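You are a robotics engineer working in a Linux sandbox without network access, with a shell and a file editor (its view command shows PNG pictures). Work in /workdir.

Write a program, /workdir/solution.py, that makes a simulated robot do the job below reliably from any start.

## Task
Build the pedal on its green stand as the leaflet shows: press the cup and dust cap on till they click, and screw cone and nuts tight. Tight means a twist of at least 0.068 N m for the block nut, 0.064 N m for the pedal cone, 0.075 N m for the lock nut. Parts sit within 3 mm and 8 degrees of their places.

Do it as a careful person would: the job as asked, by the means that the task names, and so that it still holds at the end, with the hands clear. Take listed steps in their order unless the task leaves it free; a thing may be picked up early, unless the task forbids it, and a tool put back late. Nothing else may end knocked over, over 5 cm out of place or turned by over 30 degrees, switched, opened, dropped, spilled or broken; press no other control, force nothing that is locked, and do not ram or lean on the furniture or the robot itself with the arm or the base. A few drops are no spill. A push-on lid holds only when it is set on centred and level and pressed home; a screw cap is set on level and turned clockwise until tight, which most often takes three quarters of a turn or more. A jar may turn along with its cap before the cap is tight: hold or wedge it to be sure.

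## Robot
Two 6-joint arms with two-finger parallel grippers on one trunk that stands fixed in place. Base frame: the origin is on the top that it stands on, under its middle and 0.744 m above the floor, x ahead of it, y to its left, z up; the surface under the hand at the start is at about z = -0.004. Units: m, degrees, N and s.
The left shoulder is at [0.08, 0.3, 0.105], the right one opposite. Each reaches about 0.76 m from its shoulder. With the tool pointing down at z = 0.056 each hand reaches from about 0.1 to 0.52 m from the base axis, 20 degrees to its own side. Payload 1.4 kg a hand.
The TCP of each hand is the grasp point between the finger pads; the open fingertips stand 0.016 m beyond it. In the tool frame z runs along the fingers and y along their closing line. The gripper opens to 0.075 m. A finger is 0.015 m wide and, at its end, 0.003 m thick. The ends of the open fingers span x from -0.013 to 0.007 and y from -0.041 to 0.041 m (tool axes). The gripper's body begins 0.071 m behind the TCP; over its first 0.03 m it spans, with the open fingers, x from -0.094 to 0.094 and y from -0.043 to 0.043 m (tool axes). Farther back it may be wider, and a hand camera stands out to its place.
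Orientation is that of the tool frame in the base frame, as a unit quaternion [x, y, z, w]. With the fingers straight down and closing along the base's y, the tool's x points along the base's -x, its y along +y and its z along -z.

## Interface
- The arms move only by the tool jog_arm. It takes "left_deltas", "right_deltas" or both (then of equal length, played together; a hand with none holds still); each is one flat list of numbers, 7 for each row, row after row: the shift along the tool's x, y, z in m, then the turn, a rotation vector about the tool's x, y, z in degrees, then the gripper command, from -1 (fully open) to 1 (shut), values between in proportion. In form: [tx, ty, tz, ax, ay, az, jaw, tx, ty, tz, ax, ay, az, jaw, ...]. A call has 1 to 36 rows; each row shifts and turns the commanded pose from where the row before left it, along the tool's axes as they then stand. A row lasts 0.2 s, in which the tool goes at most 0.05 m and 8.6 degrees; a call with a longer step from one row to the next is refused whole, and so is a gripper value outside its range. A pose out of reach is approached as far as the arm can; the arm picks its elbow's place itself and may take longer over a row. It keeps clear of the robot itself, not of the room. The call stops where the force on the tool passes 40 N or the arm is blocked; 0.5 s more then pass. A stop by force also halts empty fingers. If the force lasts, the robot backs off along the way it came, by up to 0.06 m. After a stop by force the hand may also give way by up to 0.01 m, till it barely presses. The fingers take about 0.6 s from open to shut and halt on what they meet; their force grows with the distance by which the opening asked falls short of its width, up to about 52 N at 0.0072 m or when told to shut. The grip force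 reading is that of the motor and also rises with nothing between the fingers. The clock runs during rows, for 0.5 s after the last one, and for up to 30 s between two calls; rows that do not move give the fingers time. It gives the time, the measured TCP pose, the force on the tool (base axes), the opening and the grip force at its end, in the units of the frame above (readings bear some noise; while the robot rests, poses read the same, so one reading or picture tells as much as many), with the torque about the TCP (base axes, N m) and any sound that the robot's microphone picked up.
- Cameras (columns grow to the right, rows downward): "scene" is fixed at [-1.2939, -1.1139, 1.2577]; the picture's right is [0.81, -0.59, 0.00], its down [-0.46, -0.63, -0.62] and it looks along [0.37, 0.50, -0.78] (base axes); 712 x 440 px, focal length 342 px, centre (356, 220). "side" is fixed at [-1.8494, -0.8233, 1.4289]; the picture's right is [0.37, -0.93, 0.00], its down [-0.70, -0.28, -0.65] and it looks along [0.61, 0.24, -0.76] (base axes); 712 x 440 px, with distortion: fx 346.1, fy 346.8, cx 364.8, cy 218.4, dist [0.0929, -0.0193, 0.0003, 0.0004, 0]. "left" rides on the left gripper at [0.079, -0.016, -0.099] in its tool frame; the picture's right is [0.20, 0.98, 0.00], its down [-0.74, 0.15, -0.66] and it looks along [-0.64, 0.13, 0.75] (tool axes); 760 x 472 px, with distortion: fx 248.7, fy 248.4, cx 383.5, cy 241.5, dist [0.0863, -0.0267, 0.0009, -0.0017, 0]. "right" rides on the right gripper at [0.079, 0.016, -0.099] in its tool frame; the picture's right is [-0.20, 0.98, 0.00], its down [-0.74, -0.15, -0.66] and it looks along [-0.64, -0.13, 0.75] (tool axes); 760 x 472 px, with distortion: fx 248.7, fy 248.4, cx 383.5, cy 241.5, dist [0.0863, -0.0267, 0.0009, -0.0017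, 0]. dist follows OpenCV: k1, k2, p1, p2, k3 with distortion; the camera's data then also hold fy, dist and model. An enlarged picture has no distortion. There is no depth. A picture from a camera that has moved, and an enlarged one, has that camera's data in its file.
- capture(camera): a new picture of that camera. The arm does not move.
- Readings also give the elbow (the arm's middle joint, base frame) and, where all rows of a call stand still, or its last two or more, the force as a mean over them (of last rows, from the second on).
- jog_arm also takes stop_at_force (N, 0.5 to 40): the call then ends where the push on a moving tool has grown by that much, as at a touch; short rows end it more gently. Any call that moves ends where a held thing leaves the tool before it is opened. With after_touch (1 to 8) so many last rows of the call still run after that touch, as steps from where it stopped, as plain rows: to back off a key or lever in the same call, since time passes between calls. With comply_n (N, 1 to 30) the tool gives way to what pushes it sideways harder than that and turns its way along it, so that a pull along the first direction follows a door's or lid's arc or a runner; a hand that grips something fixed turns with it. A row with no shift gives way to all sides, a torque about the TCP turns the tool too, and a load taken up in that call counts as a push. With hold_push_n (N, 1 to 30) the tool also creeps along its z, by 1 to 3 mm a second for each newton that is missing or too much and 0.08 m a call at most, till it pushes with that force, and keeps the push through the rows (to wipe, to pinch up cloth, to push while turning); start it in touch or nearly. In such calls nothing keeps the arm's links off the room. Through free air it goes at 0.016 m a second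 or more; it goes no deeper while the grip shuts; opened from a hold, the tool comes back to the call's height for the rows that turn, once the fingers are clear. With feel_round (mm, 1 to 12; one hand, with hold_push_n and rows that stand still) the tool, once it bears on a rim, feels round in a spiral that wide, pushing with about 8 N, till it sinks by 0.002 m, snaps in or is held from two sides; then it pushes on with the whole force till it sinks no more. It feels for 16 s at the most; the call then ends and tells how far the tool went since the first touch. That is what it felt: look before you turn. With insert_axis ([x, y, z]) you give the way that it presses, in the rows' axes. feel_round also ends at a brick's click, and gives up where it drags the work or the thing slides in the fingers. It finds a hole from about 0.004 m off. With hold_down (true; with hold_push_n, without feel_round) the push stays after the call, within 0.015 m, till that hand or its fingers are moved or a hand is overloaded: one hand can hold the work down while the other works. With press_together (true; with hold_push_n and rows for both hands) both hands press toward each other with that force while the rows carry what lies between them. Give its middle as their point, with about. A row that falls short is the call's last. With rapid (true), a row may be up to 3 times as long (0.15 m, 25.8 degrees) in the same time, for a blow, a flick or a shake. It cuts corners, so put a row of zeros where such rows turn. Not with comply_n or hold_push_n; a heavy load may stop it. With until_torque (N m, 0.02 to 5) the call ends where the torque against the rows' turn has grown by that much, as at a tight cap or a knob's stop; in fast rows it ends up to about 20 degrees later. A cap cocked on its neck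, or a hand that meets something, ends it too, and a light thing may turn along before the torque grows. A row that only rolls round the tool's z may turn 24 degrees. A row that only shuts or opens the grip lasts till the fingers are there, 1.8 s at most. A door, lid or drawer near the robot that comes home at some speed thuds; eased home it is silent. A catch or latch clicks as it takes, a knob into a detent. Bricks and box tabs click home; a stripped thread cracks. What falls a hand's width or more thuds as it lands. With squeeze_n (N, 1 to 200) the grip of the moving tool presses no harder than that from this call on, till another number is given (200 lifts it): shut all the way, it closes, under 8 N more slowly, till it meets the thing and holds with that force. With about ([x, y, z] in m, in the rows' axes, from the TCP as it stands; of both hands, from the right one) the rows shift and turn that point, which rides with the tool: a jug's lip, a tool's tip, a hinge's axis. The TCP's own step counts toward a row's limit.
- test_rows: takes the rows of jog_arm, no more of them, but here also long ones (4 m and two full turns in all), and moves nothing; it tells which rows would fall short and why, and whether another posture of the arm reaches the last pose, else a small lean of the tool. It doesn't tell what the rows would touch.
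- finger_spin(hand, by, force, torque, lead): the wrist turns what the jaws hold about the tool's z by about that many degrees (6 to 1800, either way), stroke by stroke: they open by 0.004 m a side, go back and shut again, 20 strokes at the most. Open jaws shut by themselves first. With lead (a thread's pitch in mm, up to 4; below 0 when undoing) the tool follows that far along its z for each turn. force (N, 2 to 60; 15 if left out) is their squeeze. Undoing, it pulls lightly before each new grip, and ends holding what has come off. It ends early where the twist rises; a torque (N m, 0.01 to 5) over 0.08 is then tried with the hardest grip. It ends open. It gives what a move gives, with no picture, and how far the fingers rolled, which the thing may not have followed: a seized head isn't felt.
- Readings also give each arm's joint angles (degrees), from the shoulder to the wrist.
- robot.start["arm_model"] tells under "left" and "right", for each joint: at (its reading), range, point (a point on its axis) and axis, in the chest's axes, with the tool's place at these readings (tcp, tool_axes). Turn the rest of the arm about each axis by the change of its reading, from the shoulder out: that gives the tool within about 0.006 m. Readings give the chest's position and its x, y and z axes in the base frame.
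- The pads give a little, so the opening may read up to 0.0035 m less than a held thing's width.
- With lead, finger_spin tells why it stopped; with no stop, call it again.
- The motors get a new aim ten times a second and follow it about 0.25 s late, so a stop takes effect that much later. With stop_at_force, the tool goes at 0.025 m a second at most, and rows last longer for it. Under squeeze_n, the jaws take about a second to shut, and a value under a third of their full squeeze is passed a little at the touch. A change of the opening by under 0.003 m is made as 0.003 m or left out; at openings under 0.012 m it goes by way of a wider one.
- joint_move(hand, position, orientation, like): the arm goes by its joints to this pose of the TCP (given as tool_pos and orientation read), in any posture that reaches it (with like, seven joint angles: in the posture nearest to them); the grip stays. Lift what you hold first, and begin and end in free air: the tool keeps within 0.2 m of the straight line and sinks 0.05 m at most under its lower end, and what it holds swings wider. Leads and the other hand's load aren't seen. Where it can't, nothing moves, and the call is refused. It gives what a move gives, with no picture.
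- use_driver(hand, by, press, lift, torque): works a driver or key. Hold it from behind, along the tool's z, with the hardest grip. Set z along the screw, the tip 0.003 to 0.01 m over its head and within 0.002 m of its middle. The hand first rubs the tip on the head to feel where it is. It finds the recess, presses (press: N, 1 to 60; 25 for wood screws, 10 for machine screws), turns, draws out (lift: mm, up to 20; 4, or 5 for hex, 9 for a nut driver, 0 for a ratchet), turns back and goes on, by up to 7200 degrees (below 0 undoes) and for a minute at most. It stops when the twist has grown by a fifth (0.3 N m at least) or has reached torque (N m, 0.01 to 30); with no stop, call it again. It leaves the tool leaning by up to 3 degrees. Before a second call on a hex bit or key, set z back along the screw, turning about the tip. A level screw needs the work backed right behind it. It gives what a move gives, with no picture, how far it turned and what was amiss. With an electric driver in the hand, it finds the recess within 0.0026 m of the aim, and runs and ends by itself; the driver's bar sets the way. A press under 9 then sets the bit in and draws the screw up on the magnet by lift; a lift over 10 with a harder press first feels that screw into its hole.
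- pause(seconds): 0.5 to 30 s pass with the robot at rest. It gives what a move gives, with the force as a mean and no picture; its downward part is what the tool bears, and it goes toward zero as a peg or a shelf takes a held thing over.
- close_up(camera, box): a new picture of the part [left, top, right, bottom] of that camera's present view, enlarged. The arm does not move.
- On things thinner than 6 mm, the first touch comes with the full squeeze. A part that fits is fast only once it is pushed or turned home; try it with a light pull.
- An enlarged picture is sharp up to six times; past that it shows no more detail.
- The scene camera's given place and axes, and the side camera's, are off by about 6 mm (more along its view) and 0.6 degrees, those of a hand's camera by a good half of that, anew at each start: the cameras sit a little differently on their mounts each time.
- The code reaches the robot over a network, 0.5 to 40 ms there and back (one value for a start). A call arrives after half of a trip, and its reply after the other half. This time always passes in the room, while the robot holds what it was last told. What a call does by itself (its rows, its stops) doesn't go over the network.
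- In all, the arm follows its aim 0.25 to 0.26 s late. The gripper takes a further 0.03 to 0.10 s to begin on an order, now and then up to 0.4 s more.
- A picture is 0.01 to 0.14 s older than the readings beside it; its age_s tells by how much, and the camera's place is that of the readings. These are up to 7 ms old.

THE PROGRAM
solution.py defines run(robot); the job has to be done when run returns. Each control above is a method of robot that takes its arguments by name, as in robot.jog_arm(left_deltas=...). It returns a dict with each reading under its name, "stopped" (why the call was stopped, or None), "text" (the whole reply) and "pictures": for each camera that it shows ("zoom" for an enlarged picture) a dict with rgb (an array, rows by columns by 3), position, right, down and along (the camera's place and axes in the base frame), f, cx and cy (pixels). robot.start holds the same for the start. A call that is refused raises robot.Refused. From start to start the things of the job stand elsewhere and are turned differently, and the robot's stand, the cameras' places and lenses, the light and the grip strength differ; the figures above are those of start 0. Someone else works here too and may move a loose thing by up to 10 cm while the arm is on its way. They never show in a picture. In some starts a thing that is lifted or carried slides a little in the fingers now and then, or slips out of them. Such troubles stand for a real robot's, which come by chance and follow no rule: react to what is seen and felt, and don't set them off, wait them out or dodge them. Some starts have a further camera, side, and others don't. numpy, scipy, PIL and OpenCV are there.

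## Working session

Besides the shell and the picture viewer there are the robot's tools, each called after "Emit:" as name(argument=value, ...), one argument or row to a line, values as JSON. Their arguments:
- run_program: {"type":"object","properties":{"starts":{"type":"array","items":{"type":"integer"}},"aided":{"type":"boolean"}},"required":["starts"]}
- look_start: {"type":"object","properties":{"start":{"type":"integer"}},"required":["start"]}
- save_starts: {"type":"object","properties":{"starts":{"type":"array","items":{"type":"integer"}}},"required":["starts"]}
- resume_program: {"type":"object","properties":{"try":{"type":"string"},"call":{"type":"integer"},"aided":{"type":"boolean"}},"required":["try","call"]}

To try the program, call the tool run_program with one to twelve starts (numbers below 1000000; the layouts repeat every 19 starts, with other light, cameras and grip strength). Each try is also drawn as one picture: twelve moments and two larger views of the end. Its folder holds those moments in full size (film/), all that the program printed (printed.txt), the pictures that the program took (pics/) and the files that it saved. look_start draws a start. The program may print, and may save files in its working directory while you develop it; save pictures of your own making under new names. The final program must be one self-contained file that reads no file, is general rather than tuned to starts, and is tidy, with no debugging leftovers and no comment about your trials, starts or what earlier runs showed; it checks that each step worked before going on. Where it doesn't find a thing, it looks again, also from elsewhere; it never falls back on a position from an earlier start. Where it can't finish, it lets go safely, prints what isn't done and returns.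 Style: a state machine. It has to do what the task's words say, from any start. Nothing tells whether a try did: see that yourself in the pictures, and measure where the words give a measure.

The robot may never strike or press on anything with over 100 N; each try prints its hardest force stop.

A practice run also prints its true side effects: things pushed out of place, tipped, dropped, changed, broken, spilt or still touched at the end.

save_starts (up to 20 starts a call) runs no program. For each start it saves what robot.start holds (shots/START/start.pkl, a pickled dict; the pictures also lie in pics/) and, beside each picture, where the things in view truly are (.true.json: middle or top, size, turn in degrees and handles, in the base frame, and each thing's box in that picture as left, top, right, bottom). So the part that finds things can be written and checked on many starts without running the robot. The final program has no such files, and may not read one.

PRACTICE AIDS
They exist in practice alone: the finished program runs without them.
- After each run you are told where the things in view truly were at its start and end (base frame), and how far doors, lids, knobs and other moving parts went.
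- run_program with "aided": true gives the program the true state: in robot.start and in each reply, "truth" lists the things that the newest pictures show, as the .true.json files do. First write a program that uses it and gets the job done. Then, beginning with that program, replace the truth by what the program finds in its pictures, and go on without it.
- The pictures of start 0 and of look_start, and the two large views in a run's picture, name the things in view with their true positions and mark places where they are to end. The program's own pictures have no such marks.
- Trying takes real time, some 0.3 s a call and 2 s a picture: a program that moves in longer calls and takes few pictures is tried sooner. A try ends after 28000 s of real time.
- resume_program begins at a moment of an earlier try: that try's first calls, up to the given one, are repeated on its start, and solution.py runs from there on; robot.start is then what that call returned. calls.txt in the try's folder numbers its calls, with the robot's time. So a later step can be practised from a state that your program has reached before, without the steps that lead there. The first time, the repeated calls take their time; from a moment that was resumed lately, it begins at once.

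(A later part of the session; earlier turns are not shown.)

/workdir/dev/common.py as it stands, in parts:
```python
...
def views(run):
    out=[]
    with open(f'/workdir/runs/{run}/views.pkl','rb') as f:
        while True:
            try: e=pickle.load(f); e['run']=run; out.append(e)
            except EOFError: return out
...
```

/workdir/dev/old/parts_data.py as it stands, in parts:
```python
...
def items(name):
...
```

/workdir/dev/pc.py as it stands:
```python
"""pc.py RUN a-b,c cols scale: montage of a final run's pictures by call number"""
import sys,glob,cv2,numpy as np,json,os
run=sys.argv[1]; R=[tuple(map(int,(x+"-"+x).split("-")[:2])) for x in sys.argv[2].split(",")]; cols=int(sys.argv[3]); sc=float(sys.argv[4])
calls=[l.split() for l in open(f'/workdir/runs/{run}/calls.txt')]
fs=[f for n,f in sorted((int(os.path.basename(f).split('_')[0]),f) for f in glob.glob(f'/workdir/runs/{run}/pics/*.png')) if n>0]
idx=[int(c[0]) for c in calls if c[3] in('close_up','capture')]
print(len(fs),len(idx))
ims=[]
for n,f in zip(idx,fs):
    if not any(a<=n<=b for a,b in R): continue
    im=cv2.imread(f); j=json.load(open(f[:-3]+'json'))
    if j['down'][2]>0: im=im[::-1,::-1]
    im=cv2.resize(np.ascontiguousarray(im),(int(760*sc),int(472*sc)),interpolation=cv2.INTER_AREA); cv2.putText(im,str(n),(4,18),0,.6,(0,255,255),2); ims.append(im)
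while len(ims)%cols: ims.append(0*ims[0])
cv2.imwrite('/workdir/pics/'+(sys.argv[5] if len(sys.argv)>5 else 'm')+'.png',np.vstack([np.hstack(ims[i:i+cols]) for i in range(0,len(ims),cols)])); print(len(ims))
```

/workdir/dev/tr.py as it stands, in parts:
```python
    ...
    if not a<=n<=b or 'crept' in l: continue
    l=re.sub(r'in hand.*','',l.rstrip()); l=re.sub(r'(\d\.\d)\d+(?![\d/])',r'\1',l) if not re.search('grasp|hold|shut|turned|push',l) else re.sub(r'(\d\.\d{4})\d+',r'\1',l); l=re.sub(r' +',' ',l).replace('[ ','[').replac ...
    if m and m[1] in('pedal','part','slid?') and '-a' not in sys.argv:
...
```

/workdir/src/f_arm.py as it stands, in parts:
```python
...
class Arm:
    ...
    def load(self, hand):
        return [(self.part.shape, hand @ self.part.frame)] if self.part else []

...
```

```bash
cd /workdir; awk '/turning/{n++} n==2' runs/041_start245/log.txt | grep -E "turning|shut|turned|load|SETBACK|  at |moved" | sed -e 's/lean \[.*yaw/yaw/; s/in hand.*//; s/  */ /g' | awk '/turned/{printf "%s",$0; next} /shut/{printf "%s |",$0; next} {print}' | cut -c1-230 | awk 'NR==1 || NR>30' | head -90
```

```text
 turning right lean 45.0 145.52001693717185 70.0
 at [ 26.06 0.09 141.21] yaw -126.2 
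 shut 146 0.0098 16.2  | turned 76 0.0095 14.5 0.08 load [ -2.9 -11.6 -3. ] [ 0.44 0.9 -1.94 1.86 1.48 1.38] slack [-0.79 0.69 -0.73 0.04 0.51 0.05] enough 0.228 pad [ 24.28 -0.5 147.16]
 at [ 26.06 0.09 141.22] yaw -130.7 
 shut 146 0.0093 41.2  | turned 128 0.009 39.6 0.11 load [-3. -5.6 -5.4] [ 0.35 0.35 -1.37 1.06 1.37 1.08] slack [-1.18 0.97 -0.6 0.04 0.36 0.08] enough 0.228 pad [ 24.57 -1.19 147.08]
 turned 111 0.009 39.8 0.15 load [-1.9 -8.3 -0.1] [ 0.24 0.52 -1.65 1.4 1.15 0.99] slack [-1.18 0.97 -0.6 0.04 0.36 0.08] enough 0.228 pad [ 24.24 -1.37 147.01]
 turned 93 0.009 40.0 0.1 load [-1.6 -8.8 -1.2] [ 0.28 0.58 -1.65 1.51 1.29 1.01] slack [-1.18 0.97 -0.6 0.04 0.36 0.08] enough 0.228 pad [ 23.84 -1.14 147.17]
 turned 76 0.0091 40.2 0.1 load [ -2. -10.9 -1.4] [ 0.5 0.68 -1.54 1.62 1.88 1.22] slack [-1.18 0.97 -0.6 0.04 0.36 0.08] enough 0.228 pad [ 23.58 -0.8 147.25]
 at [ 26.06 0.08 140.88] yaw -131.0 
 shut 146 0.0096 11.3  | turned 76 0.0096 11.2 0.1 load [ -2.5 -12.3 -2.9] [ 0.57 0.29 -1.03 1.26 1.49 1.27] slack [-0.99 0.84 -1.05 0.03 0.54 0.01] enough 0.228 pad [ 24.33 0.59 147.3 ]
 at [ 26.07 0.09 140.7 ] yaw -131.6 
 shut 146 0.0102 7.2  | turned 76 0.0093 24.7 0.1 load [ -2.2 -11. -1.6] [ 0.52 0.66 -1.78 1.67 1.76 0.58] slack [-1.1 0.8 -0.98 0.01 0.61 -0.02] enough 0.223 pad [ 23.9 -0.5 146.75]
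 at [ 26.06 0.08 140.58] yaw -131.0 
 shut 146 0.0099 9.2  | turned 76 0.0097 8.5 0.1 load [-0.7 -9.3 -0.5] [ 0.56 0.4 -1.49 1.55 1.64 1.08] slack [-1.09 0.88 -1.07 -0.07 0.62 0.02] enough 0.218 pad [ 24.02 0.35 146.76]
 at [ 26.06 0.08 140.47] yaw -131.6 
 shut 146 0.0097 11.1  | turned 76 0.0096 10.7 0.06 load [ -1.9 -11.7 -1.8] [ 0.52 0.54 -1.71 1.67 1.59 1.31] slack [-0.93 0.74 -0.91 -0.09 0.58 0.07] enough 0.218 pad [ 24.38 -0.06 147.26]
 at [ 26.07 0.1 140.33] yaw -131.2 
 shut 146 0.0125 11.4  | at [ 26.06 0.08 140.57] yaw -128.2 
 shut 146 0.0097 12.6 LIFTED | turned 76 0.0096 12.7 0.12 load [ -1.2 -12.8 -2.6] [ 0.7 0.55 -2.04 2.06 1.39 1.2 ] slack [ 0.05 1.99 -1.36 -0.18 0.22 0.14] enough 0.218 pad [ 25.39 2. 148.15]
 at [ 26.08 0.11 140.25] yaw -132.4 
 shut 146 0.0098 12.8  | turned 76 0.0096 13.2 0.1 load [ -2.6 -12.5 -2.2] [ 0.56 0.37 -1.73 1.83 1.73 1.36] slack [-1.24 0.92 -0.96 -0.22 0.55 0.03] enough 0.218 pad [ 23.98 0.47 146.98]
 at [ 26.07 0.09 140.13] yaw -131.7 
 shut 146 0.0096 12.9  | turned 76 0.0096 12.6 0.09 load [ -2.6 -13. -2.2] [ 0.57 0.45 -2. 2.05 1.72 1.51] slack [-0.96 0.76 -1.11 -0.17 0.47 0.04] enough 0.218 pad [ 24.19 0.48 146.95]
 at [ 26.07 0.09 140.02] yaw -131.7 
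 shut 146 0.0097 12.0  | turned 76 0.0096 12.0 0.09 load [ -3. -13.2 -8.9] [ 0.58 0.45 -2.09 2.02 1.76 1.35] slack [-0.88 0.55 -0.91 -0.19 0.5 0.02] enough 0.218 pad [ 24.49 0.27 146.94]
 at [ 26.07 0.1 139.84] yaw -132.2 
 shut 146 0.0097 11.9  | turned 76 0.0096 12.2 0.11 load [ -1.8 -11.8 -4.3] [ 0.5 0.48 -2.22 2.13 1.79 1.54] slack [-1.05 0.72 -0.97 -0.25 0.5 0.02] enough 0.218 pad [ 24.01 -0.22 147.09]
 at [ 26.05 0.07 139.73] yaw -130.5 
 shut 146 0.0094 27.3  | turned 76 0.0092 25.6 0.08 load [ -2.4 -11.3 -3.2] [ 0.48 0.32 -1.93 1.56 2.03 1.29] slack [-0.71 0.59 -0.94 -0.22 0.46 0.14] enough 0.218 pad [ 24.33 -1.46 147.03]
 at [ 26.07 0.09 139.61] yaw -131.2 
 shut 146 0.0095 14.6  | turned 76 0.0095 15.0 0.09 load [ -2.4 -12.7 -4.3] [ 0.61 0.05 -1.69 1.48 1.86 1.12] slack [-1. 0.7 -1.14 -0.27 0.47 0.18] enough 0.218 pad [ 24.49 0.12 146.71]
 at [ 26.07 0.1 139.46] yaw -132.1 
 shut 146 0.0096 12.3  | turned 76 0.0096 11.7 0.09 load [ -2.4 -11.7 -10.1] [ 0.57 0.01 -1.65 1.52 1.93 1.3 ] slack [-1.04 0.94 -1.11 -0.28 0.48 0.16] enough 0.218 pad [ 24. -0.36 146.99]
 at [ 26.04 0.06 139.41] yaw -131.3 
 shut 146 0.0096 10.9  | turned 76 0.0096 11.8 0.11 load [ -1.5 -11.5 -9.8] [ 0.61 0.15 -2.12 1.98 1.7 1.21] slack [-0.86 0.62 -0.9 -0.26 0.34 0.34] enough 0.218 pad [ 24.4 0.57 146.88]
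 at [ 26.08 0.1 139.24] yaw -132.2 
 shut 146 0.0096 12.1  | turned 76 0.0096 12.3 0.09 load [ -2. -11.1 -10.2] [ 0.67 0.04 -1.86 1.75 1.86 1.24] slack [-0.91 0.99 -1.08 -0.32 0.41 0.3 ] enough 0.218 pad [ 24.56 0.49 147.37]
 at [ 26.04 0.06 139.07] yaw -126.6 
 shut 146 0.0092 26.4  | turned 76 0.0092 26.3 0.11 load [ -1.2 -12.6 -10.5] [ 0.65 -0.03 -2. 1.8 1.7 1.26] slack [-0.55 0.78 -1.05 -0.33 0.49 0.39] enough 0.218 pad [ 24.92 0.6 146.77]
 at [ 26.07 0.1 138.96] yaw -132.0 
 shut 146 0.0096 14.4  | turned 76 0.0095 14.5 0.1 load [ -1.9 -12.4 -9.8] [ 0.63 0.05 -2.14 1.99 1.86 1.27] slack [-1.06 0.8 -1.12 -0.33 0.45 0.35] enough 0.218 pad [ 24.42 0.19 147.15]
 at [ 26.05 0.08 138.78] yaw -131.9 
 shut 146 0.0091 42.0  | turned 128 0.009 41.1 0.1 load [-1.2 -3.8 -7.5] [ 0.38 -0.62 -1.36 0.82 1.39 0.76] slack [-1.02 0.83 -1.12 -0.39 0.49 0.37] enough 0.218 pad [ 24.77 -1.17 147.35]
 turned 111 0.009 41.4 0.13 load [-1.8 -6.9 -9. ] [ 0.47 -0.24 -1.95 1.44 1.67 1. ] slack [-1.02 0.83 -1.12 -0.39 0.49 0.37] enough 0.218 pad [ 24.92 -1.1 147.21]
 turned 93 0.009 41.2 0.14 load [-1.3 -9.3 -9.6] [ 0.66 -0.22 -1.81 1.4 2.03 0.99] slack [-1.02 0.83 -1.12 -0.39 0.49 0.37] enough 0.218 pad [ 24.89 -0.43 147.11]
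 turned 76 0.009 41.0 0.09 load [ -2.4 -12. -10.7] [ 0.73 0.1 -2.2 1.92 2.16 1.43] slack [-1.02 0.83 -1.12 -0.39 0.49 0.37] enough 0.218 pad [ 25.01 -0.14 147.16]
 at [ 26.04 0.05 138.78] yaw -131.4 
 shut 146 0.009 41.0  | turned 128 0.009 41.5 0.09 load [-2. -4. -7.1] [ 0.31 -0.36 -1.8 1.29 1.29 0.85] slack [-1.25 -0.14 -0.77 -0.46 0.29 0.69] enough 0.218 pad [ 24.81 -1.38 147.69]
 turned 111 0.009 41.6 0.19 load [-2.2 -7.4 -9.6] [ 0.53 -0.21 -1.91 1.44 1.79 1.11] slack [-1.25 -0.14 -0.77 -0.46 0.29 0.69] enough 0.218 pad [ 24.99 -0.88 147.69]
 turned 93 0.009 41.2 0.14 load [ -0.3 -10.3 -8.5] [ 0.67 -0.06 -1.94 1.49 2.12 1.26] slack [-1.25 -0.14 -0.77 -0.46 0.29 0.69] enough 0.218 pad [ 25.19 -0.67 147.7 ]
 turned 76 0.009 41.1 0.13 load [ -1.5 -10.9 -10.2] [ 0.58 0.31 -2.54 2.04 1.8 1.39] slack [-1.25 -0.14 -0.77 -0.46 0.29 0.69] enough 0.218 pad [ 25.43 -0.64 147.74]
 at [ 26.02 0.03 138.78] yaw -132.4 
 shut 146 0.0091 43.1  | turned 128 0.009 43.3 0.11 load [-3.1 -5.6 -8.7] [ 0.31 -0.52 -1.58 0.98 1.27 1.07] slack [-0.84 -0.51 -0.48 -0.47 0.04 1.01] enough 0.218 pad [ 25.13 -1.39 147.43]
 turned 111 0.009 43.1 0.15 load [ -2.4 -7.2 -10.2] [ 0.61 -0.13 -2.16 1.61 1.73 1.26] slack [-0.84 -0.51 -0.48 -0.47 0.04 1.01] enough 0.218 pad [ 25.96 -0.48 147.38]
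 turned 93 0.009 43.1 0.16 load [ -1.5 -10.3 -9.2] [ 0.58 -0.08 -2.16 1.52 1.46 0.99] slack [-0.84 -0.51 -0.48 -0.47 0.04 1.01] enough 0.218 pad [ 26.44 -0.21 147.39]
 turned 76 0.009 43.5 0.11 load [ -1.6 -11.9 -10.1] [ 0.69 0.21 -2.52 1.8 1.61 1.34] slack [-0.84 -0.51 -0.48 -0.47 0.04 1.01] enough 0.218 pad [ 27.07 -0.01 147.54]
 at [ 26. -0. 138.77] yaw -133.6 
 at [ 26.03 0.02 138.81] yaw -135.4 
 shut 136 0.009 42.3  | turned 116 0.009 42.1 0.15 load [-1.7 -8.2 -9.8] [ 0.61 -0.25 -2.01 1.58 1.41 1.24] slack [ 0.85 -1.15 -0.14 -0.63 -0.05 1.59] enough 0.218 pad [ 26.43 0.62 147.89]
 turned 96 0.009 41.8 0.15 load [ -2. -10. -9.4] [ 0.8 -0.32 -1.79 1.24 1.33 1.12] slack [ 0.85 -1.15 -0.14 -0.63 -0.05 1.59] enough 0.218 pad [ 27.79 1.71 147.66]
 turned 76 0.009 41.9 0.08 load [ -1.7 -12.6 -11.2] [ 0.92 -0.03 -2.02 1.17 1.51 1.32] slack [ 0.85 -1.15 -0.14 -0.63 -0.05 1.59] enough 0.218 pad [ 29.3 1.37 148.04]
 at [ 26.02 0.01 138.63] yaw -127.2 
 shut 146 0.0091 40.6  | turned 128 0.009 40.9 0.1 load [-2. -7.1 -9.7] [ 0.42 -0.41 -1.8 1.27 1.39 1.05] slack [-0.19 -1.9 -0.16 -0.56 -0.18 1.91] enough 0.218 pad [ 25.53 -0.73 148.02]
 turned 111 0.009 40.5 0.11 load [-1.6 -7.8 -9.5] [ 0.67 -0.2 -2.1 1.52 1.64 1.02] slack [-0.19 -1.9 -0.16 -0.56 -0.18 1.91] enough 0.218 pad [ 26.55 0.13 147.65]
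 turned 93 0.009 40.0 0.13 load [-0.7 -9.4 -9.2] [ 0.66 -0.3 -1.81 1.09 1.3 1.04] slack [-0.19 -1.9 -0.16 -0.56 -0.18 1.91] enough 0.218 pad [ 27.64 0.56 147.71]
 turned 76 0.009 40.8 0.08 load [ -2.5 -14. -10.1] [ 0.92 0.25 -2.55 1.64 1.75 1.48] slack [-0.19 -1.9 -0.16 -0.56 -0.18 1.91] enough 0.218 pad [ 28.94 0.82 147.87]
 at [ 26.03 0.02 138.41] yaw -131.8 
 shut 146 0.0091 34.4  | turned 128 0.009 35.1 0.12 load [-1.9 -4.7 -8.7] [ 0.33 -0.59 -1.59 1.05 0.86 0.68] slack [-0.99 -2.18 -0.21 -0.62 -0.44 2.22] enough 0.218 pad [ 25.81 -0.29 147.92]
 turned 111 0.009 34.6 0.14 load [-1.5 -7.9 -9.1] [ 0.61 -0.35 -1.96 1.41 1.14 0.96] slack [-0.99 -2.18 -0.21 -0.62 -0.44 2.22] enough 0.218 pad [ 27.11 0.85 147.82]
 turned 93 0.009 35.4 0.13 load [ -0.8 -10.5 -9.8] [ 0.89 -0.2 -1.96 1.13 1.3 0.35] slack [-0.99 -2.18 -0.21 -0.62 -0.44 2.22] enough 0.218 pad [ 28.76 1.67 148.05]
 turned 76 0.009 34.7 0.09 load [ 0. -8. -8.4] [ 0.96 -0.25 -1.8 0.75 1.33 0.8 ] slack [-0.99 -2.18 -0.21 -0.62 -0.44 2.22] enough 0.218 pad [ 30.17 1.59 148.11]
 at [ 25.95 -0.08 138.54] yaw -135.8 
 at [ 26. -0.01 138.67] yaw -137.0 
 shut 134 0.009 35.2  | turned 115 0.009 35.5 0.07 load [-2.4 -7. -7.9] [ 0.55 -0.08 -2.08 1.31 1. 0.61] slack [-0.27 -3.35 0.48 -0.63 -0.83 3.06] enough 0.218 pad [ 27.67 0.08 148.38]
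 turned 95 0.009 35.3 0.11 load [-1.5 -9.5 -8.5] [ 0.74 0.13 -2.29 1.42 1.28 1.5 ] slack [-0.27 -3.35 0.48 -0.63 -0.83 3.06] enough 0.218 pad [ 29.1 0.7 148.5]
 turned 76 0.009 35.3 0.06 load [ -1.9 -12.2 -9.4] [ 0.84 0.28 -2.52 1.27 1.15 1.52] slack [-0.27 -3.35 0.48 -0.63 -0.83 3.06] enough 0.218 pad [ 30.77 0.85 148.57]
 at [ 25.97 -0.07 138.37] yaw -132.1 
 shut 146 0.0089 35.3  | turned 128 0.0089 35.6 0.14 load [-2.5 -6.5 -9. ] [ 0.56 -0.4 -1.94 1.75 0.75 0.72] slack [-1.29 -4.17 0.3 -0.59 -0.8 3.51] enough 0.218 pad [ 27.2 1.63 148.18]
 turned 111 0.0089 35.4 0.1 load [ -0.7 -8.7 -10.3] [ 0.85 -0.31 -1.97 1.59 0.85 0.99] slack [-1.29 -4.17 0.3 -0.59 -0.8 3.51] enough 0.218 pad [ 29.34 2.84 148.07]
 turned 93 0.0089 36.0 0.09 load [ -1.2 -10.9 -9.7] [ 0.97 -0.16 -2.06 1.28 0.79 1.3 ] slack [-1.29 -4.17 0.3 -0.59 -0.8 3.51] enough 0.218 pad [ 31.55 2.9 148.15]
 turned 76 0.009 35.9 0.11 load [ -1. -13.6 -9.4] [ 1.17 -0.05 -2.12 0.85 0.9 1.47] slack [-1.29 -4.17 0.3 -0.59 -0.8 3.51] enough 0.218 pad [ 33.94 2.77 148.49]
 at [ 25.98 -0.06 138.07] yaw -140.9 
 at [ 25.9 -0.09 138.15] yaw -142.4 
 shut 129 0.009 42.7  | turned 111 0.0089 42.2 0.14 load [-1.2 -8.1 -9.2] [ 0.68 -0.16 -2. 1.74 1.37 1.13] slack [-3.44 -5.53 1.36 -0.63 -1.32 4.56] enough 0.218 pad [ 27.09 0.75 148.52]
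 turned 93 0.0089 42.8 0.14 load [-1.7 -9.6 -9.3] [ 0.87 -0.03 -2.01 1.54 1.3 1.52] slack [-3.44 -5.53 1.36 -0.63 -1.32 4.56] enough 0.218 pad [ 29.36 1.63 148.71]
 turned 76 0.0089 43.6 0.13 load [ -1.3 -13.5 -10.4] [ 1.01 -0.29 -1.47 0.56 1.27 1.41] slack [-3.44 -5.53 1.36 -0.63 -1.32 4.56] enough 0.218 pad [ 31.66 1.38 148.71]
 at [ 26.01 -0.01 138.22] yaw -134.5 
 at [ 25.92 -0.09 138.27] yaw -136.0 
 shut 135 0.009 34.2  | turned 115 0.009 35.0 0.21 load [-1. -6.3 -8.8] [ 0.62 -0.49 -1.66 1.58 1.01 0.59] slack [-3.5 -4.53 0.63 -0.52 -1.47 5.06] enough 0.218 pad [ 26.86 1.37 148.15]
 turned 96 0.0089 35.4 0.165 load [-0.6 -9.7 -9.1] [ 0.78 -0.24 -1.77 1.09 0.88 0.46] slack [-3.5 -4.53 0.63 -0.52 -1.47 5.06] enough 0.218 pad [ 29.84 1.31 148.4 ]
```

```bash
cd /workdir && awk '/turning/{n++} n==3' runs/041_start245/log.txt | grep -E "turning|shut|turned|load|SETBACK|  at |moved" | sed -e 's/lean \[.*yaw/yaw/; s/in hand.*//; s/  */ /g' | awk '/turned/{printf "%s",$0; next} /shut/{printf "%s |",$0; next} {print}' | cut -c1-230 | head -22; echo; grep -E "==|SETBACK|  at |released|entered|grasp" runs/041_start242/log.txt | sed -e 's/in hand.*//; s/  */ /g' | awk '/NEXT_STEP barrel/{f=1} /PICK end plate/{f=0} f' | cut -c1-150
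```

```text
 turning right lean 45.0 150.47891234283995 74.99999999999999
 at [ 26. 0. 137.53] yaw -120.1 
 at [ 25.99 0.01 137.58] yaw -103.5 
 at [ 26. 0. 137.58] yaw -103.5 
 at [ 26.01 -0. 137.49] yaw -80.0 
 at [ 26.02 -0. 137.51] yaw -68.5 
 at [ 26.01 -0.01 137.53] yaw -63.1 
 shut 150 0.0092 41.4  | turned 132 0.0093 41.8 0.32 load [ 0. -2.8 -0.3] [ 0.15 -0.05 -1.41 1.21 1.2 1.02] slack [-6.79 1.25 -0.25 0.24 0.12 0.09] enough 0.228 pad [ 24.88 -0.55 147.55]
 at [ 26. -0. 137.54] yaw -74.2 
 at [ 26. -0. 137.55] yaw -76.3 
 shut 136 0.009 37.2  | turned 116 0.0095 39.9 0.33 load [-4.2 -8.5 -7.1] [ 0.05 0.7 -1.73 -0.09 2.51 0.79] slack [-7.01 3.07 -0.94 0.09 0.14 0.07] enough 0.228 pad [ 26.76 -7.78 146.78]
 stand moved 0.6853498110190801 [ 11.36 -3.33 0. 0. 0. -24.04]
 stand moved 0.7107827066804979 [0.13 0.41 0. 0. 0. 0.06]

[206 327s 357w 79c p72] == NEXT_STEP barrel
[206 327s 357w 79c p72] == DECIDE tread block
[206 327s 357w 79c p72] == PICK tread block
 grasp left [-0.97 0.04 -0.27 0.29 -0.61 -0.8 ] width 0.0218 0.023 32.3
[244 384s 411w 93c p79] == PUT_ON tread block
 at [-26.03 -0.99 170.23] lean [0.49 0.45] yaw 1.5 
 at [-27.27 3.49 153.07] lean [ 0.52 -0.67] yaw -0.4 
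 at [-28.25 0.35 149.88] lean [0.45 0.04] yaw 0.3 
 at [-26.5 0.56 149.93] lean [-0.14 -0.07] yaw 0.9 
 at [-26.79 0.63 149.95] lean [-0.05 -0.14] yaw 0.7 
 at [-25.93 -0.73 142.01] lean [-0.46 0.48] yaw 0.7 
 entered True
 at [-25.72 -0.63 67.86] lean [-0.13 0.13] yaw 0.4 
[288 433s 492w 101c p94] == CHECK tread block
 released
 at [-26.03 -0.5 55.85] lean [0.07 0.17] yaw 0.1 
[290 433s 494w 102c p96] == NEXT_STEP tread block
[290 433s 494w 102c p96] == DECIDE tread block
[290 433s 494w 102c p96] == PICK tread block
[290 433s 506w 114c p96] SETBACK PICK Impasse('no arm can take the tread block')
[290 433s 506w 114c p96] == RECOVER tread block
[294 450s 515w 114c p96] == DECIDE tread block
[294 450s 515w 114c p96] == FIND tread block
[303 466s 539w 124c p100] == PICK tread block
 grasp left [-0.01 0.52 1.1 2.82 -1.85 -1.06] width 0.0218 0.023 30.1
[343 549s 740w 270c p107] == PUT_ON tread block
[343 549s 740w 270c p107] == REGRIP tread block
 grasp right [ 1.7 1.78 -0.16 0.78 -1.5 -0.3 ] width 0.022 0.023 32.9
[385 622s 820w 293c p115] == PUT_ON tread block
 at [ 38.39 -3.35 162.06] lean [-2.91 1.65] yaw 92.3 
 at [ 23.63 0.72 154.64] lean [-0.28 -1.17] yaw 92.9 
 at [ 22.16 -0.53 156.48] lean [ 0.08 -0.58] yaw 92.5 
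 at [ 25.7 0.69 148.17] lean [-0.49 1.03] yaw 89.2 
 at [ 25.05 -1.97 151.19] lean [-0.34 1.24] yaw 90.3 
 at [ 25.08 -1.45 151.16] lean [-0.35 0.83] yaw 90.8 
 at [ 24.99 -0.53 151.17] lean [-0.3 0.45] yaw 91.0 
 at [ 27.75 0.48 145.1 ] lean [-1.06 0.19] yaw 90.9 
 entered True
 at [ 27.16 0.61 145.07] lean [0.48 0.42] yaw 90.1 
 at [ 26.11 0.94 145.03] lean [0.74 0.05] yaw 90.1 
 at [ 25.91 1.12 144.93] lean [ 0.94 -0.02] yaw 89.8 
 at [ 25.73 1.08 144.93] lean [1.26 0.13] yaw 89.8 
 at [ 25.43 0.96 144.96] lean [0.86 0.55] yaw 90.0 
 at [ 25.3 1.08 144.99] lean [0.88 0.48] yaw 89.7 
[465 701s 936w 308c p146] SETBACK PUT_ON Setback('the tread block does not slide down')
[465 701s 936w 308c p146] == RECOVER tread block
[474 715s 955w 309c p147] == DECIDE tread block
[474 715s 955w 309c p147] == PUT_ON tread block
 at [ 32.08 1.29 173.46] lean [0.01 0.65] yaw 90.8 
 at [ 23.14 -1.34 154.39] lean [0.92 0.56] yaw 90.0 
 at [ 26.01 -1.75 149.4 ] lean [0.04 0.11] yaw 91.4 
 at [ 25.49 -0.69 149.74] lean [0.26 0.05] yaw 90.7 
 at [ 26.84 0.13 145.85] lean [-0.07 -0.25] yaw 90.7 
 entered True
 at [26.64 -0.25 55.92] lean [-0.73 0.1 ] yaw 90.1 
[516 765s 1028w 319c p160] == CHECK tread block
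 released
 at [26.21 -0.1 55.74] lean [-0.15 0.28] yaw 89.3 
[518 765s 1030w 319c p162] == NEXT_STEP tread block
[518 765s 1030w 319c p162] == DECIDE end plate
```

```bash
cd /workdir && grep -E "==|turning" runs/041_start242/log.txt | awk '/PICK end plate/{f=1} f' | cut -c1-100 | head -24; python3 dev/pc.py 041_start242 516-900 9 0.23 m1
```

```text
[518 765s 1030w 319c p162] == PICK end plate
[557 828s 1094w 338c p169] == PUT_ON end plate
[557 828s 1094w 338c p169] == REGRIP end plate
[595 888s 1169w 354c p179] == PUT_ON end plate
[706 997s 1328w 372c p213] == CHECK end plate
[708 997s 1330w 373c p215] == NEXT_STEP end plate
[708 997s 1330w 373c p215] == DECIDE block nut
[708 997s 1330w 373c p215] == PICK block nut
[726 1031s 1368w 380c p220] == PUT_ON block nut
[766 1070s 1424w 389c p235] == CHECK block nut
[768 1070s 1426w 390c p237] == FIX block nut
  turning left lean 14.000000000000027 186.3136657507012 124.99999999999999
[996 1448s 2289w 410c p269] == NEXT_STEP block nut
[996 1448s 2289w 410c p269] == DECIDE block nut
[996 1448s 2289w 410c p269] == PICK block nut
[1019 1484s 2321w 417c p274] == PUT_ON block nut
[1061 1526s 2378w 426c p290] == CHECK block nut
[1063 1526s 2380w 427c p292] == FIX block nut
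  turning left lean 21.0 186.22687876754392 154.99999999999997
313 313
99
```

View /workdir/pics/m1.png

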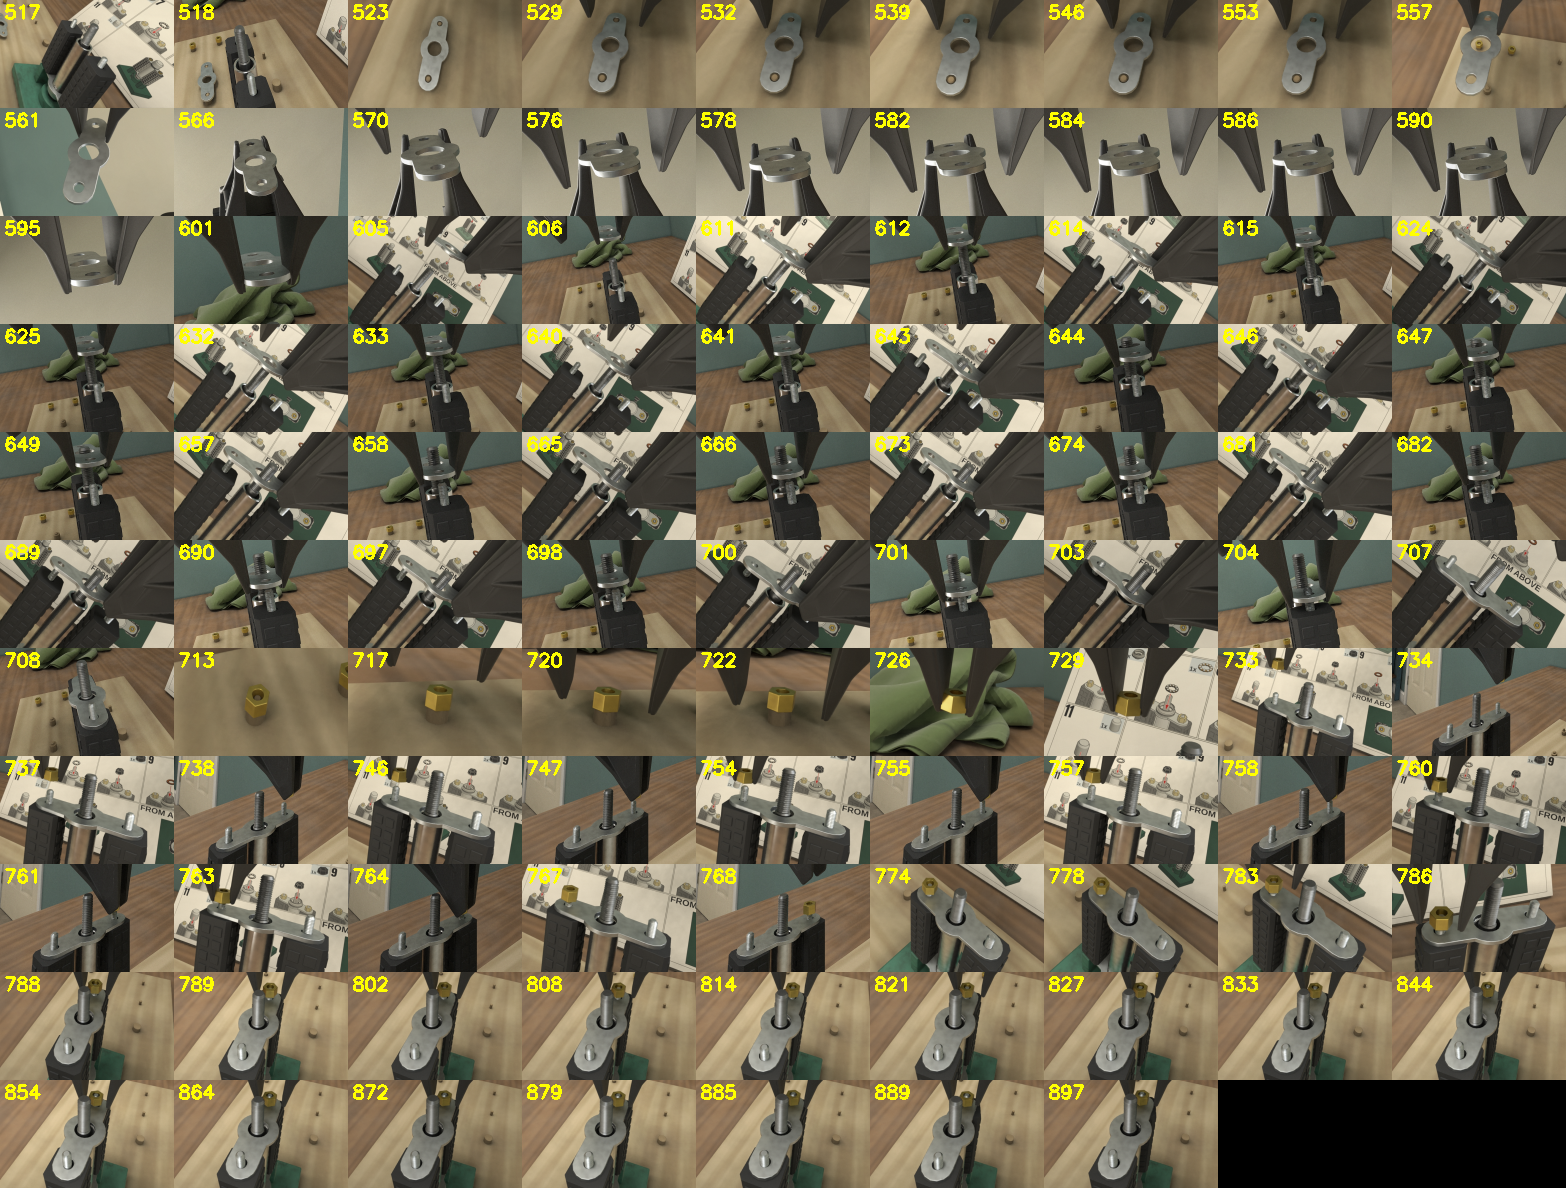

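```bash
cd /workdir && cat > dev/by.py <<'E'
"""by.py GLOB: changes of the built blocks' yaw against the stand, and of the stand's pose, in aided dev runs"""
import sys,glob,pickle,numpy as np,os
for d in sorted(glob.glob('/workdir/runs/'+sys.argv[1])):
    if not os.path.exists(d+'/views.pkl'): continue
    f=open(d+'/views.pkl','rb'); last={}; out=[]; st=None
    while True:
        try: e=pickle.load(f)
        except Exception: break
        T=e.get('truth') or []
        if isinstance(T,dict): T=T.get('things',[])
        for t in T:
            if t['name']=='pedal stand': st=t
        if not st: continue
        k=[k for k in st if 'turn' in k or 'yaw' in k][0]; c=np.array(st['middle']); a=np.radians(st[k])
        vals={'S':st[k]}
        for t in T:
            if t['name']=='tread block':
                o=np.array(t['middle'])-c
                if abs(np.hypot(*o[:2])-.026)<.004 and abs(o[2]-.013)<.003: vals['A' if o[0]*np.cos(a)+o[1]*np.sin(a)<0 else 'B']=(t[k]-st[k]+45)%90-45
        for n,v in vals.items():
            if n not in last or abs(v-last[n])>1.5: last[n]=v; out.append('%s%+.0f@%d'%(n,v,e['call']))
    if out: print(os.path.basename(d),' '.join(out))
E
python3 dev/by.py '0[1-4]*' | cut -c1-260
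```

```text
Traceback (most recent call last):
  File "/workdir/dev/by.py", line 14, in <module>
    k=[k for k in st if 'turn' in k or 'yaw' in k][0]; c=np.array(st['middle']); a=np.radians(st[k])
                                                                  ~~^^^^^^^^^^
KeyError: 'middle'
```

```bash
cd /workdir && python3 -c "
import json; print(json.load(open('shots/245/pics/000_scene.true.json')))" | cut -c1-400
```

```text
{'time_s': 0.0, 'things': [{'name': 'chrome barrel', 'centre': [0.376, 0.226, 0.044], 'size': [0.018, 0.018, 0.08], 'yaw': -85.0, 'tilt': 0, 'foot_top_z': [0.004, 0.084], 'box': [111, 234, 123, 252]}, {'name': 'tread block', 'centre': [0.34, 0.238, 0.044], 'size': [0.024, 0.024, 0.08], 'yaw': -8.0, 'tilt': 0, 'foot_top_z': [0.004, 0.084], 'box': [110, 240, 123, 261]}, {'name': 'tread block', 'cent
```

```bash
cd /workdir && sed -i "s/'middle'/'centre'/g" dev/by.py && python3 dev/by.py '0[1-4]*' | cut -c1-260
```

```text
010_start18 S-98@6 A-2@290 A+0@295 B+2@396
010_start4 S-98@6
011_start18 S-98@405 A+0@405 B+2@405
012_start18 S-98@516 A+0@516 B+2@516
013_start18 S-98@736 A+0@736 B+2@736 A+2@850
014_start18 S-99@898 A+2@898 B+3@898
016_start18 S-99@1022 A+2@1022 B+3@1022 A+0@1267 S-101@1308
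017_start18 S-99@1022 A+2@1022 B+3@1022 A+0@1233
018_start18 S-99@1736 A+0@1736 B+2@1736
019_start0 S-131@6 A+0@285 B+1@405
019_start1 S-132@6 A-2@351
019_start10 S-123@6 A-3@219 B-3@312
019_start11 S-95@11 S-93@550
019_start14 S-143@6
019_start15 S-125@6 A-4@549
019_start16 S-101@6
019_start2 S-129@6 A+1@377 B-5@465
019_start4 S-98@6 A+3@275
019_start5 S-125@6 A-4@328
019_start6 S-95@6 A+3@687 B-26@1035
019_start7 S-122@6 A-3@290 S-157@408 A-9@408
024_start19 S-131@6 A+0@346 B+0@423 A+2@900 B-2@1117 A+0@1518
024_start20 S-132@6 A+0@394 B+0@535 A-2@915 A+0@1986
024_start22 S-84@6 A+0@668 B+0@745 B+2@853
024_start24 S-125@6 A+0@295 B+0@386
024_start25 S-95@6 A+0@299 B+1@422 A-2@740
024_start26 S-122@6 A+1@330 B+1@394 A-1@769 S-113@792 S-111@801 A-3@895 A-1@950 A+1@1151 A-1@1423
024_start28 S-95@6 A+0@292 B-1@382 A-2@659 A-4@724
024_start30 S-140@6 A+0@342 B+1@452 A-2@718 A-4@828 A-6@854 A-8@928 A-14@941 A-12@1109 S-111@1399 S-107@1460 A-14@1504 S-109@2015 S-111@2079
024_start33 S-143@6 A+1@328
024_start34 S-125@6 A+0@349 B-2@544 A-2@919
024_start37 S-98@6 A+0@331 B+0@420 A-3@678 A-5@692 A-7@745
024_start51 S-128@6 A+1@363 B+0@535 S-130@1275 A-1@1502
028_start16 S-101@6 A+0@301 B+0@383
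028_start21 S-129@6 A+0@304 B+0@379
028_start23 S-143@8 A+0@531 B+2@619 A-2@1003 A+1@1038 B-1@1054
028_start29 S-123@6 A+1@337 B+0@498 A-2@889 A+0@932
028_start44 S-95@6 A+1@384 B+0@485 A-1@756 A-3@778 A-5@1185
028_start45 S-122@6 A+1@311 B+1@381 B+3@384 B+5@393 A-1@753
028_start49 S-95@6 A+0@352 B+1@432
028_start52 S-98@6 A+0@263 B+0@568
028_start53 S-125@6 A+0@366 B+0@449
028_start60 S-84@6 A+1@311 B+1@380 A-1@629 A-3@672
028_start66 S-95@6 A+0@391 B+0@476
028_start89 S-128@6 A+1@302 B+1@435
041_start235 S-122@7 A+0@316 B+1@416 A-2@584 A-4@796 A-2@878
041_start236 S-168@7 A+1@399 B+0@636
041_start242 S-143@7 A+0@289 B-1@513 A-2@854 A+16@889 A+14@1143
041_start245 S-85@8 A+0@317 B+0@382 S-87@1018 S-89@1034 S-92@1059 S-96@1080 S-100@1107 S-109@1166
```

```bash
cd /workdir && awk '/turning/{n++} n==1' runs/041_start242/log.txt | grep -E "turning|shut|turned|load|SETBACK|  at |moved|pedal|part " | sed -e 's/lean \[.*yaw/yaw/; s/in hand.*//; s/  */ /g; s/enough [0-9.]* //' | awk '/turned|pedal|part/{printf "%s",$0; next} /shut/{printf "%s |",$0; next} {print}' | cut -c1-215 | awk 'NR==1 || (NR>22 && NR<60)'; sed -n '/^def block_nut\|^BLOCK_NUT\|^NUT/,+3p' src/c_kit.py; grep -n "^STEPS" -B32 -A18 src/c_kit.py | cut -d- -f2-
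```

```text
 turning left lean 14.000000000000027 186.3136657507012 124.99999999999999
 shut 186 0.0094 24.1  | turned 61 0.0094 23.8 0.1 load [-8.7 2.6 -5.6] [ 0.21 0.63 -0.8 0.67 -0.2 -1.31] slack [ 1.74 0.68 0.36 0.22 -0. 0.2 ] pad [-23.31 1.57 147.03]
 pedal 248 left 0.64/480 [0.6 0.9 0.7] part 248 left 0.69/162 [-1. -1. -1.] at [-25.93 -0.37 141.64] yaw -28.9 
 shut 186 0.0092 38.5  | turned 165 0.0091 38.5 0.08 load [ 7. -3.3 6. ] [ 0.23 -0.8 1.31 -0.75 -0.32 -0.57] slack [ 1.92 0.34 0.83 0.24 0.05 -0.47] pad [-24.34 0.73 148.2 ]
 turned 145 0.0091 39.0 0.07 load [ 7.2 -3.2 6.4] [ 0.09 -0.98 1.54 -1. -0.38 -1.35] slack [ 1.92 0.34 0.83 0.24 0.05 -0.47] pad [-24.43 0.94 148.17]
 turned 124 0.0091 39.0 0.07 load [ 7.6 -3.2 6.9] [ 0.16 -1.23 1.87 -1.23 -0.14 -1.4 ] slack [ 1.92 0.34 0.83 0.24 0.05 -0.47] pad [-23.95 1.43 148.19]
 turned 103 0.0091 38.8 0.08 load [-4.7 1.9 -3.1] [ 0.12 0.42 -0.96 0.8 -0.12 -1.5 ] slack [ 1.92 0.34 0.83 0.24 0.05 -0.47] pad [-23.81 1.35 147.87]
 turned 82 0.0091 39.0 0.06 load [-7.4 4. -3.8] [ 0.22 1.08 -1.21 1.08 0.23 -1.26] slack [ 1.92 0.34 0.83 0.24 0.05 -0.47] pad [-24.34 1.2 147.77]
 turned 61 0.0091 38.8 0.08 load [-8.8 3.9 -4. ] [ 0.35 0.79 -0.82 0.65 0.17 -1.27] slack [ 1.92 0.34 0.83 0.24 0.05 -0.47] pad [-22.91 1.43 147.73]
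 pedal 249 left 0.63/455 [0.5 0.1 1.6] part 249 left 0.72/150 [-1. -0.9 -1.4] at [-25.92 -0.31 141.56] yaw -26.9 
 shut 186 0.0091 38.4  | turned 165 0.0091 38.0 0.07 load [ 6.4 -3.7 6.2] [-0.11 -0.64 1.06 -0.74 -0.46 -1.33] slack [ 2.5 0.71 0.8 0.16 0.1 -0.63] pad [-23.93 0.33 147.97]
 turned 145 0.0091 37.9 0.05 load [ 7.5 -4.3 6. ] [-0.03 -0.82 1.36 -0.99 -0.36 -1.26] slack [ 2.5 0.71 0.8 0.16 0.1 -0.63] pad [-23.41 0.54 148.26]
 turned 124 0.0091 38.6 0.07 load [ 4.5 -1.9 4.7] [-0.03 -0.88 1.36 -0.95 -0.28 -1.39] slack [ 2.5 0.71 0.8 0.16 0.1 -0.63] pad [-22.93 0.89 147.87]
 turned 103 0.0091 37.9 0.08 load [-5.4 3.6 0.2] [-0.02 0.44 -0.93 0.61 -0.28 -1.65] slack [ 2.5 0.71 0.8 0.16 0.1 -0.63] pad [-23.07 0.9 147.93]
 turned 82 0.0091 38.1 0.07 load [-8. 2.4 -0.1] [-0.09 0.96 -1.09 0.78 -0.2 -1.65] slack [ 2.5 0.71 0.8 0.16 0.1 -0.63] pad [-23.14 0.76 147.46]
 turned 61 0.009 39.5 0.05 load [-7.6 2.6 0.6] [-0.02 0.83 -0.89 0.62 0.06 -1.23] slack [ 2.5 0.71 0.8 0.16 0.1 -0.63] pad [-24.17 0.46 147.62]
 pedal 250 left 0.65/469 [1.3 0.5 1.5] part 250 left 0.71/158 [-1.3 -1.1 -1.5] at [-25.92 -0.35 141.63] yaw -27.3 
 shut 186 0.0091 38.4  | turned 165 0.0091 38.1 0.1 load [ 7.9 -3.2 6.3] [ 0.25 -0.73 1.18 -0.77 -0.31 -1.33] slack [ 2.25 0.59 0.99 0.23 -0.02 -0.7 ] pad [-23.62 0.94 148.14]
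 turned 145 0.0091 38.3 0.09 load [ 6.2 -3.2 6.1] [ 0.1 -0.81 1.27 -0.76 -0.18 -1.1 ] slack [ 2.25 0.59 0.99 0.23 -0.02 -0.7 ] pad [-24. 1. 148.12]
 turned 124 0.0091 38.4 0.06 load [ 6.1 -2.8 6.2] [ 0.19 -1.09 1.64 -1.08 -0.03 -1.47] slack [ 2.25 0.59 0.99 0.23 -0.02 -0.7 ] pad [-23.67 1.25 148.09]
 turned 103 0.0091 38.5 0.12 load [-7. 3. 0.8] [ 0.19 0.32 -0.87 0.68 -0.13 -1.55] slack [ 2.25 0.59 0.99 0.23 -0.02 -0.7 ] pad [-23.39 1.41 147.86]
 turned 82 0.0091 38.5 0.05 load [-8.1 3. -0.2] [ 0.16 1.06 -1.16 0.95 0.16 -1.26] slack [ 2.25 0.59 0.99 0.23 -0.02 -0.7 ] pad [-24.02 0.95 147.83]
 turned 61 0.0091 37.8 0.06 load [-8.2 3. -0.2] [ 0.18 0.54 -0.46 0.37 -0.17 -1.48] slack [ 2.25 0.59 0.99 0.23 -0.02 -0.7 ] pad [-22.92 1.61 147.83]
 pedal 251 left 0.62/472 [ 1. -0. 1.5] part 251 left 0.73/145 [-1. -0.8 -2.1] at [-25.92 -0.24 141.17] yaw -27.2 
 shut 186 0.0095 15.6  | turned 61 0.0095 15.3 0.12 load [-8. 3.5 -4.6] [ 0.2 1.05 -0.93 1.05 0.33 -1.52] slack [ 2.83 1.01 1.7 0.17 0.12 -0.52] pad [-21.99 3.01 148.38]
 pedal 252 left 0.63/471 [1.6 0.6 2.2] part 252 left 0.74/144 [-0.7 -0.7 -1. ] at [-25.95 -0.23 140.82] yaw -26.9 
 shut 186 0.0172 10.0  | pedal 253 left 0.66/466 [ 1.7 -0.4 1.8] part 253 left 0.75/146 [-0.5 0.3 -1.1] at [-26.02 0.2 140.52] yaw -26.1 
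 shut 186 0.0096 13.5 LIFTED | turned 61 0.0096 13.0 0.14 load [-7.5 3.6 -5.2] [ 0.19 1.24 -1.24 1.33 0. -1.64] slack [ 2.18 1.57 1.5 -0.11 0.32 -0.18] pad [-22.88 2.73 148.33]
 pedal 254 left 0.66/457 [0.4 0.2 1.5] part 254 left 0.72/130 [-0.5 -0.2 -0.7] at [-25.99 -0.01 140.07] yaw -27.9 
 shut 186 0.0173 8.9  | pedal 255 left 0.60/472 [1.9 0.1 1.4] part 255 left 0.69/156 [-0.2 0.6 -0. ] at [-26.08 0.33 140.04] yaw -26.6 
 shut 186 0.0095 16.1 LIFTED | turned 61 0.0095 15.7 0.09 load [-7.4 3.3 -0.5] [ 0.34 0.77 -0.73 0.83 -0.11 -1.52] slack [ 1.05 1.5 0.5 -0.15 0.09 0.02] pad [-24.13 2.43 147.29]
 pedal 256 left 0.64/470 [0.2 1.2 0.9] part 256 left 0.73/136 [-1. -1. -0.6] at [-25.95 -0.36 140.23] yaw -28.6 
 shut 186 0.0094 22.4  | turned 61 0.0094 22.3 0.1 load [-8.2 4.7 -4.4] [ 0.3 1. -0.83 0.61 -0.31 -1.84] slack [ 1.52 0.59 0.56 0.26 -0.02 -0.57] pad [-23.59 0.83 147.1 ]
 pedal 257 left 0.66/469 [ 0.8 -0. 1.1] part 257 left 0.76/132 [-1.5 -0.7 -1.4] at [-25.97 -0.15 139.99] yaw -27.5 
 shut 186 0.0091 38.4  | turned 165 0.0091 38.8 0.09 load [ 3.5 -1.8 5.8] [ 0.21 -0.46 1.58 -0.93 -0.42 -1.13] slack [ 1.44 0.9 0.53 0.16 -0.06 -0.57] pad [-24.06 1.34 148.56]
 turned 145 0.0091 38.9 0.07 load [ 5.4 -2.4 6.5] [ 0.06 -0.5 1.66 -0.97 -0.36 -1.33] slack [ 1.44 0.9 0.53 0.16 -0.06 -0.57] pad [-24.41 1.33 148.67]
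 turned 124 0.0091 38.1 0.09 load [ 6. -3.7 7.4] [ 0.19 -0.94 2.26 -1.48 -0.15 -1.1 ] slack [ 1.44 0.9 0.53 0.16 -0.06 -0.57] pad [-24.52 1.44 148.79]
 turned 103 0.0091 38.7 0.1 load [-7.4 4.4 -6. ] [ 0.3 0.49 -0.51 0.41 -0.01 -1.3 ] slack [ 1.44 0.9 0.53 0.16 -0.06 -0.57] pad [-24.02 1.6 148.63]
NUT = Kind("block nut", nut_shape(10, 6.9, 2.76), 6, True, (0, 90),
           [Band(10, SIX_FLATS, -1, 8), Band(10, SIX_FLATS, 1, 6, cost=0.5)], 0.7)
CUP = Kind("cup", Shape(0.8).lathe([(6.4, 0), (6.4, 6), (13, 6), (13, 8)]).tube(9.77, 11.1, 8, 14).ring(4.9, 0),
           0, False, (0, 180, 42, 108),
                [Band(12, SIX_FLATS, 0.5, 6), Band(12, SIX_FLATS, 1.5, 5, cost=0.5)], 0.62)
CAP = Kind("dust cap", Shape(0.8).lathe([(13, 0), (13, 22), (10.65, 26)], smooth=(1,)).ring(11.9, 0),
           0, False, (0, 180, 90), [Band(26, ALL_ROUND, 8, 14)], 0.6, 25)


@dataclass(frozen=True, eq=False)
class Step:
    """One step of the leaflet. Lengths in mm."""
    kind: Kind
    x: float  # which of the two rods and the spindle takes the part
    mouths: tuple  # the heights at which it has to find its way over or into something
    rest: float  # the height to which it slides
    seat: float  # the height at which it ends
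    peg: tuple  # where the board has a peg for it
    fixing: str = None
    hold: Band = None  # where the fingers screw or press it
    floor: float = 0.0  # and how low their tips may come for that
    torque: float = 0.0

    @property
    def pegged(self):
        """Whether the part is kept on its peg, rather than left about."""
        return self.kind not in (BLOCK, CUP, CAP)

    def frame(self, height=None, yaw=0.0):
        return pose((self.x * MM, 0, self.seat * MM if height is None else height), rotation(EZ * yaw))

    def held_at(self, height, yaw):
        """The frame for the fingers to go by when the part is at this height."""
        return self.frame(max(height, (self.floor - self.hold.lowest) * MM), yaw)


115, 50, 0)),
         Step(BLOCK, -26, (148,), 55.5, 55.5, (-235, 50, 0)),
         Step(BLOCK, 26, (148,), 55.5, 55.5, (-175, 50, 0)),
         Step(PLATE, 0, (165, 148), 135.5, 135.5, (-150, -45, 9)),
         Step(NUT, -26, (148,), 143, 138, (-240, -70, 6), "screw", Band(10, SIX_FLATS, -1, None), 139.4, 0.068),
         Step(NUT, 26, (148,), 143, 138, (-240, -20, 6), "screw", Band(10, SIX_FLATS, -1, None), 139.4, 0.068),
         Step(CUP, 0, (165,), 134, 132, (110, 50, 4), "press", Band(22.2, ALL_ROUND, 10.4, None)),
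         Step(CAGE, 0, (165,), 141, 141, (170, 50, 8)),
         Step(CONE, 0, (165,), 150.6, 144.7, (230, 50, 5), "screw", Band(14, SIX_FLATS, 3.5, None), 148, 0.064),
         Step(WASHER, 0, (165,), 154.6, 154.6, (110, -40, 9)),
         Step(LOCK_NUT, 0, (165,), 162, 156.5, (170, -40, 6), "screw", Band(12, SIX_FLATS, -1, None), 158.2, 0.075),
         Step(CAP, 0, (165, 146), 142.4, 140.2, (230, -40, 0), "press", Band(0, ALL_ROUND, 27, None))]


@dataclass(eq=False)
class Part:
    """A part, with its pose on the board or, while an arm holds it, in that hand."""
    kind: Kind
    frame: np.ndarray = None
```

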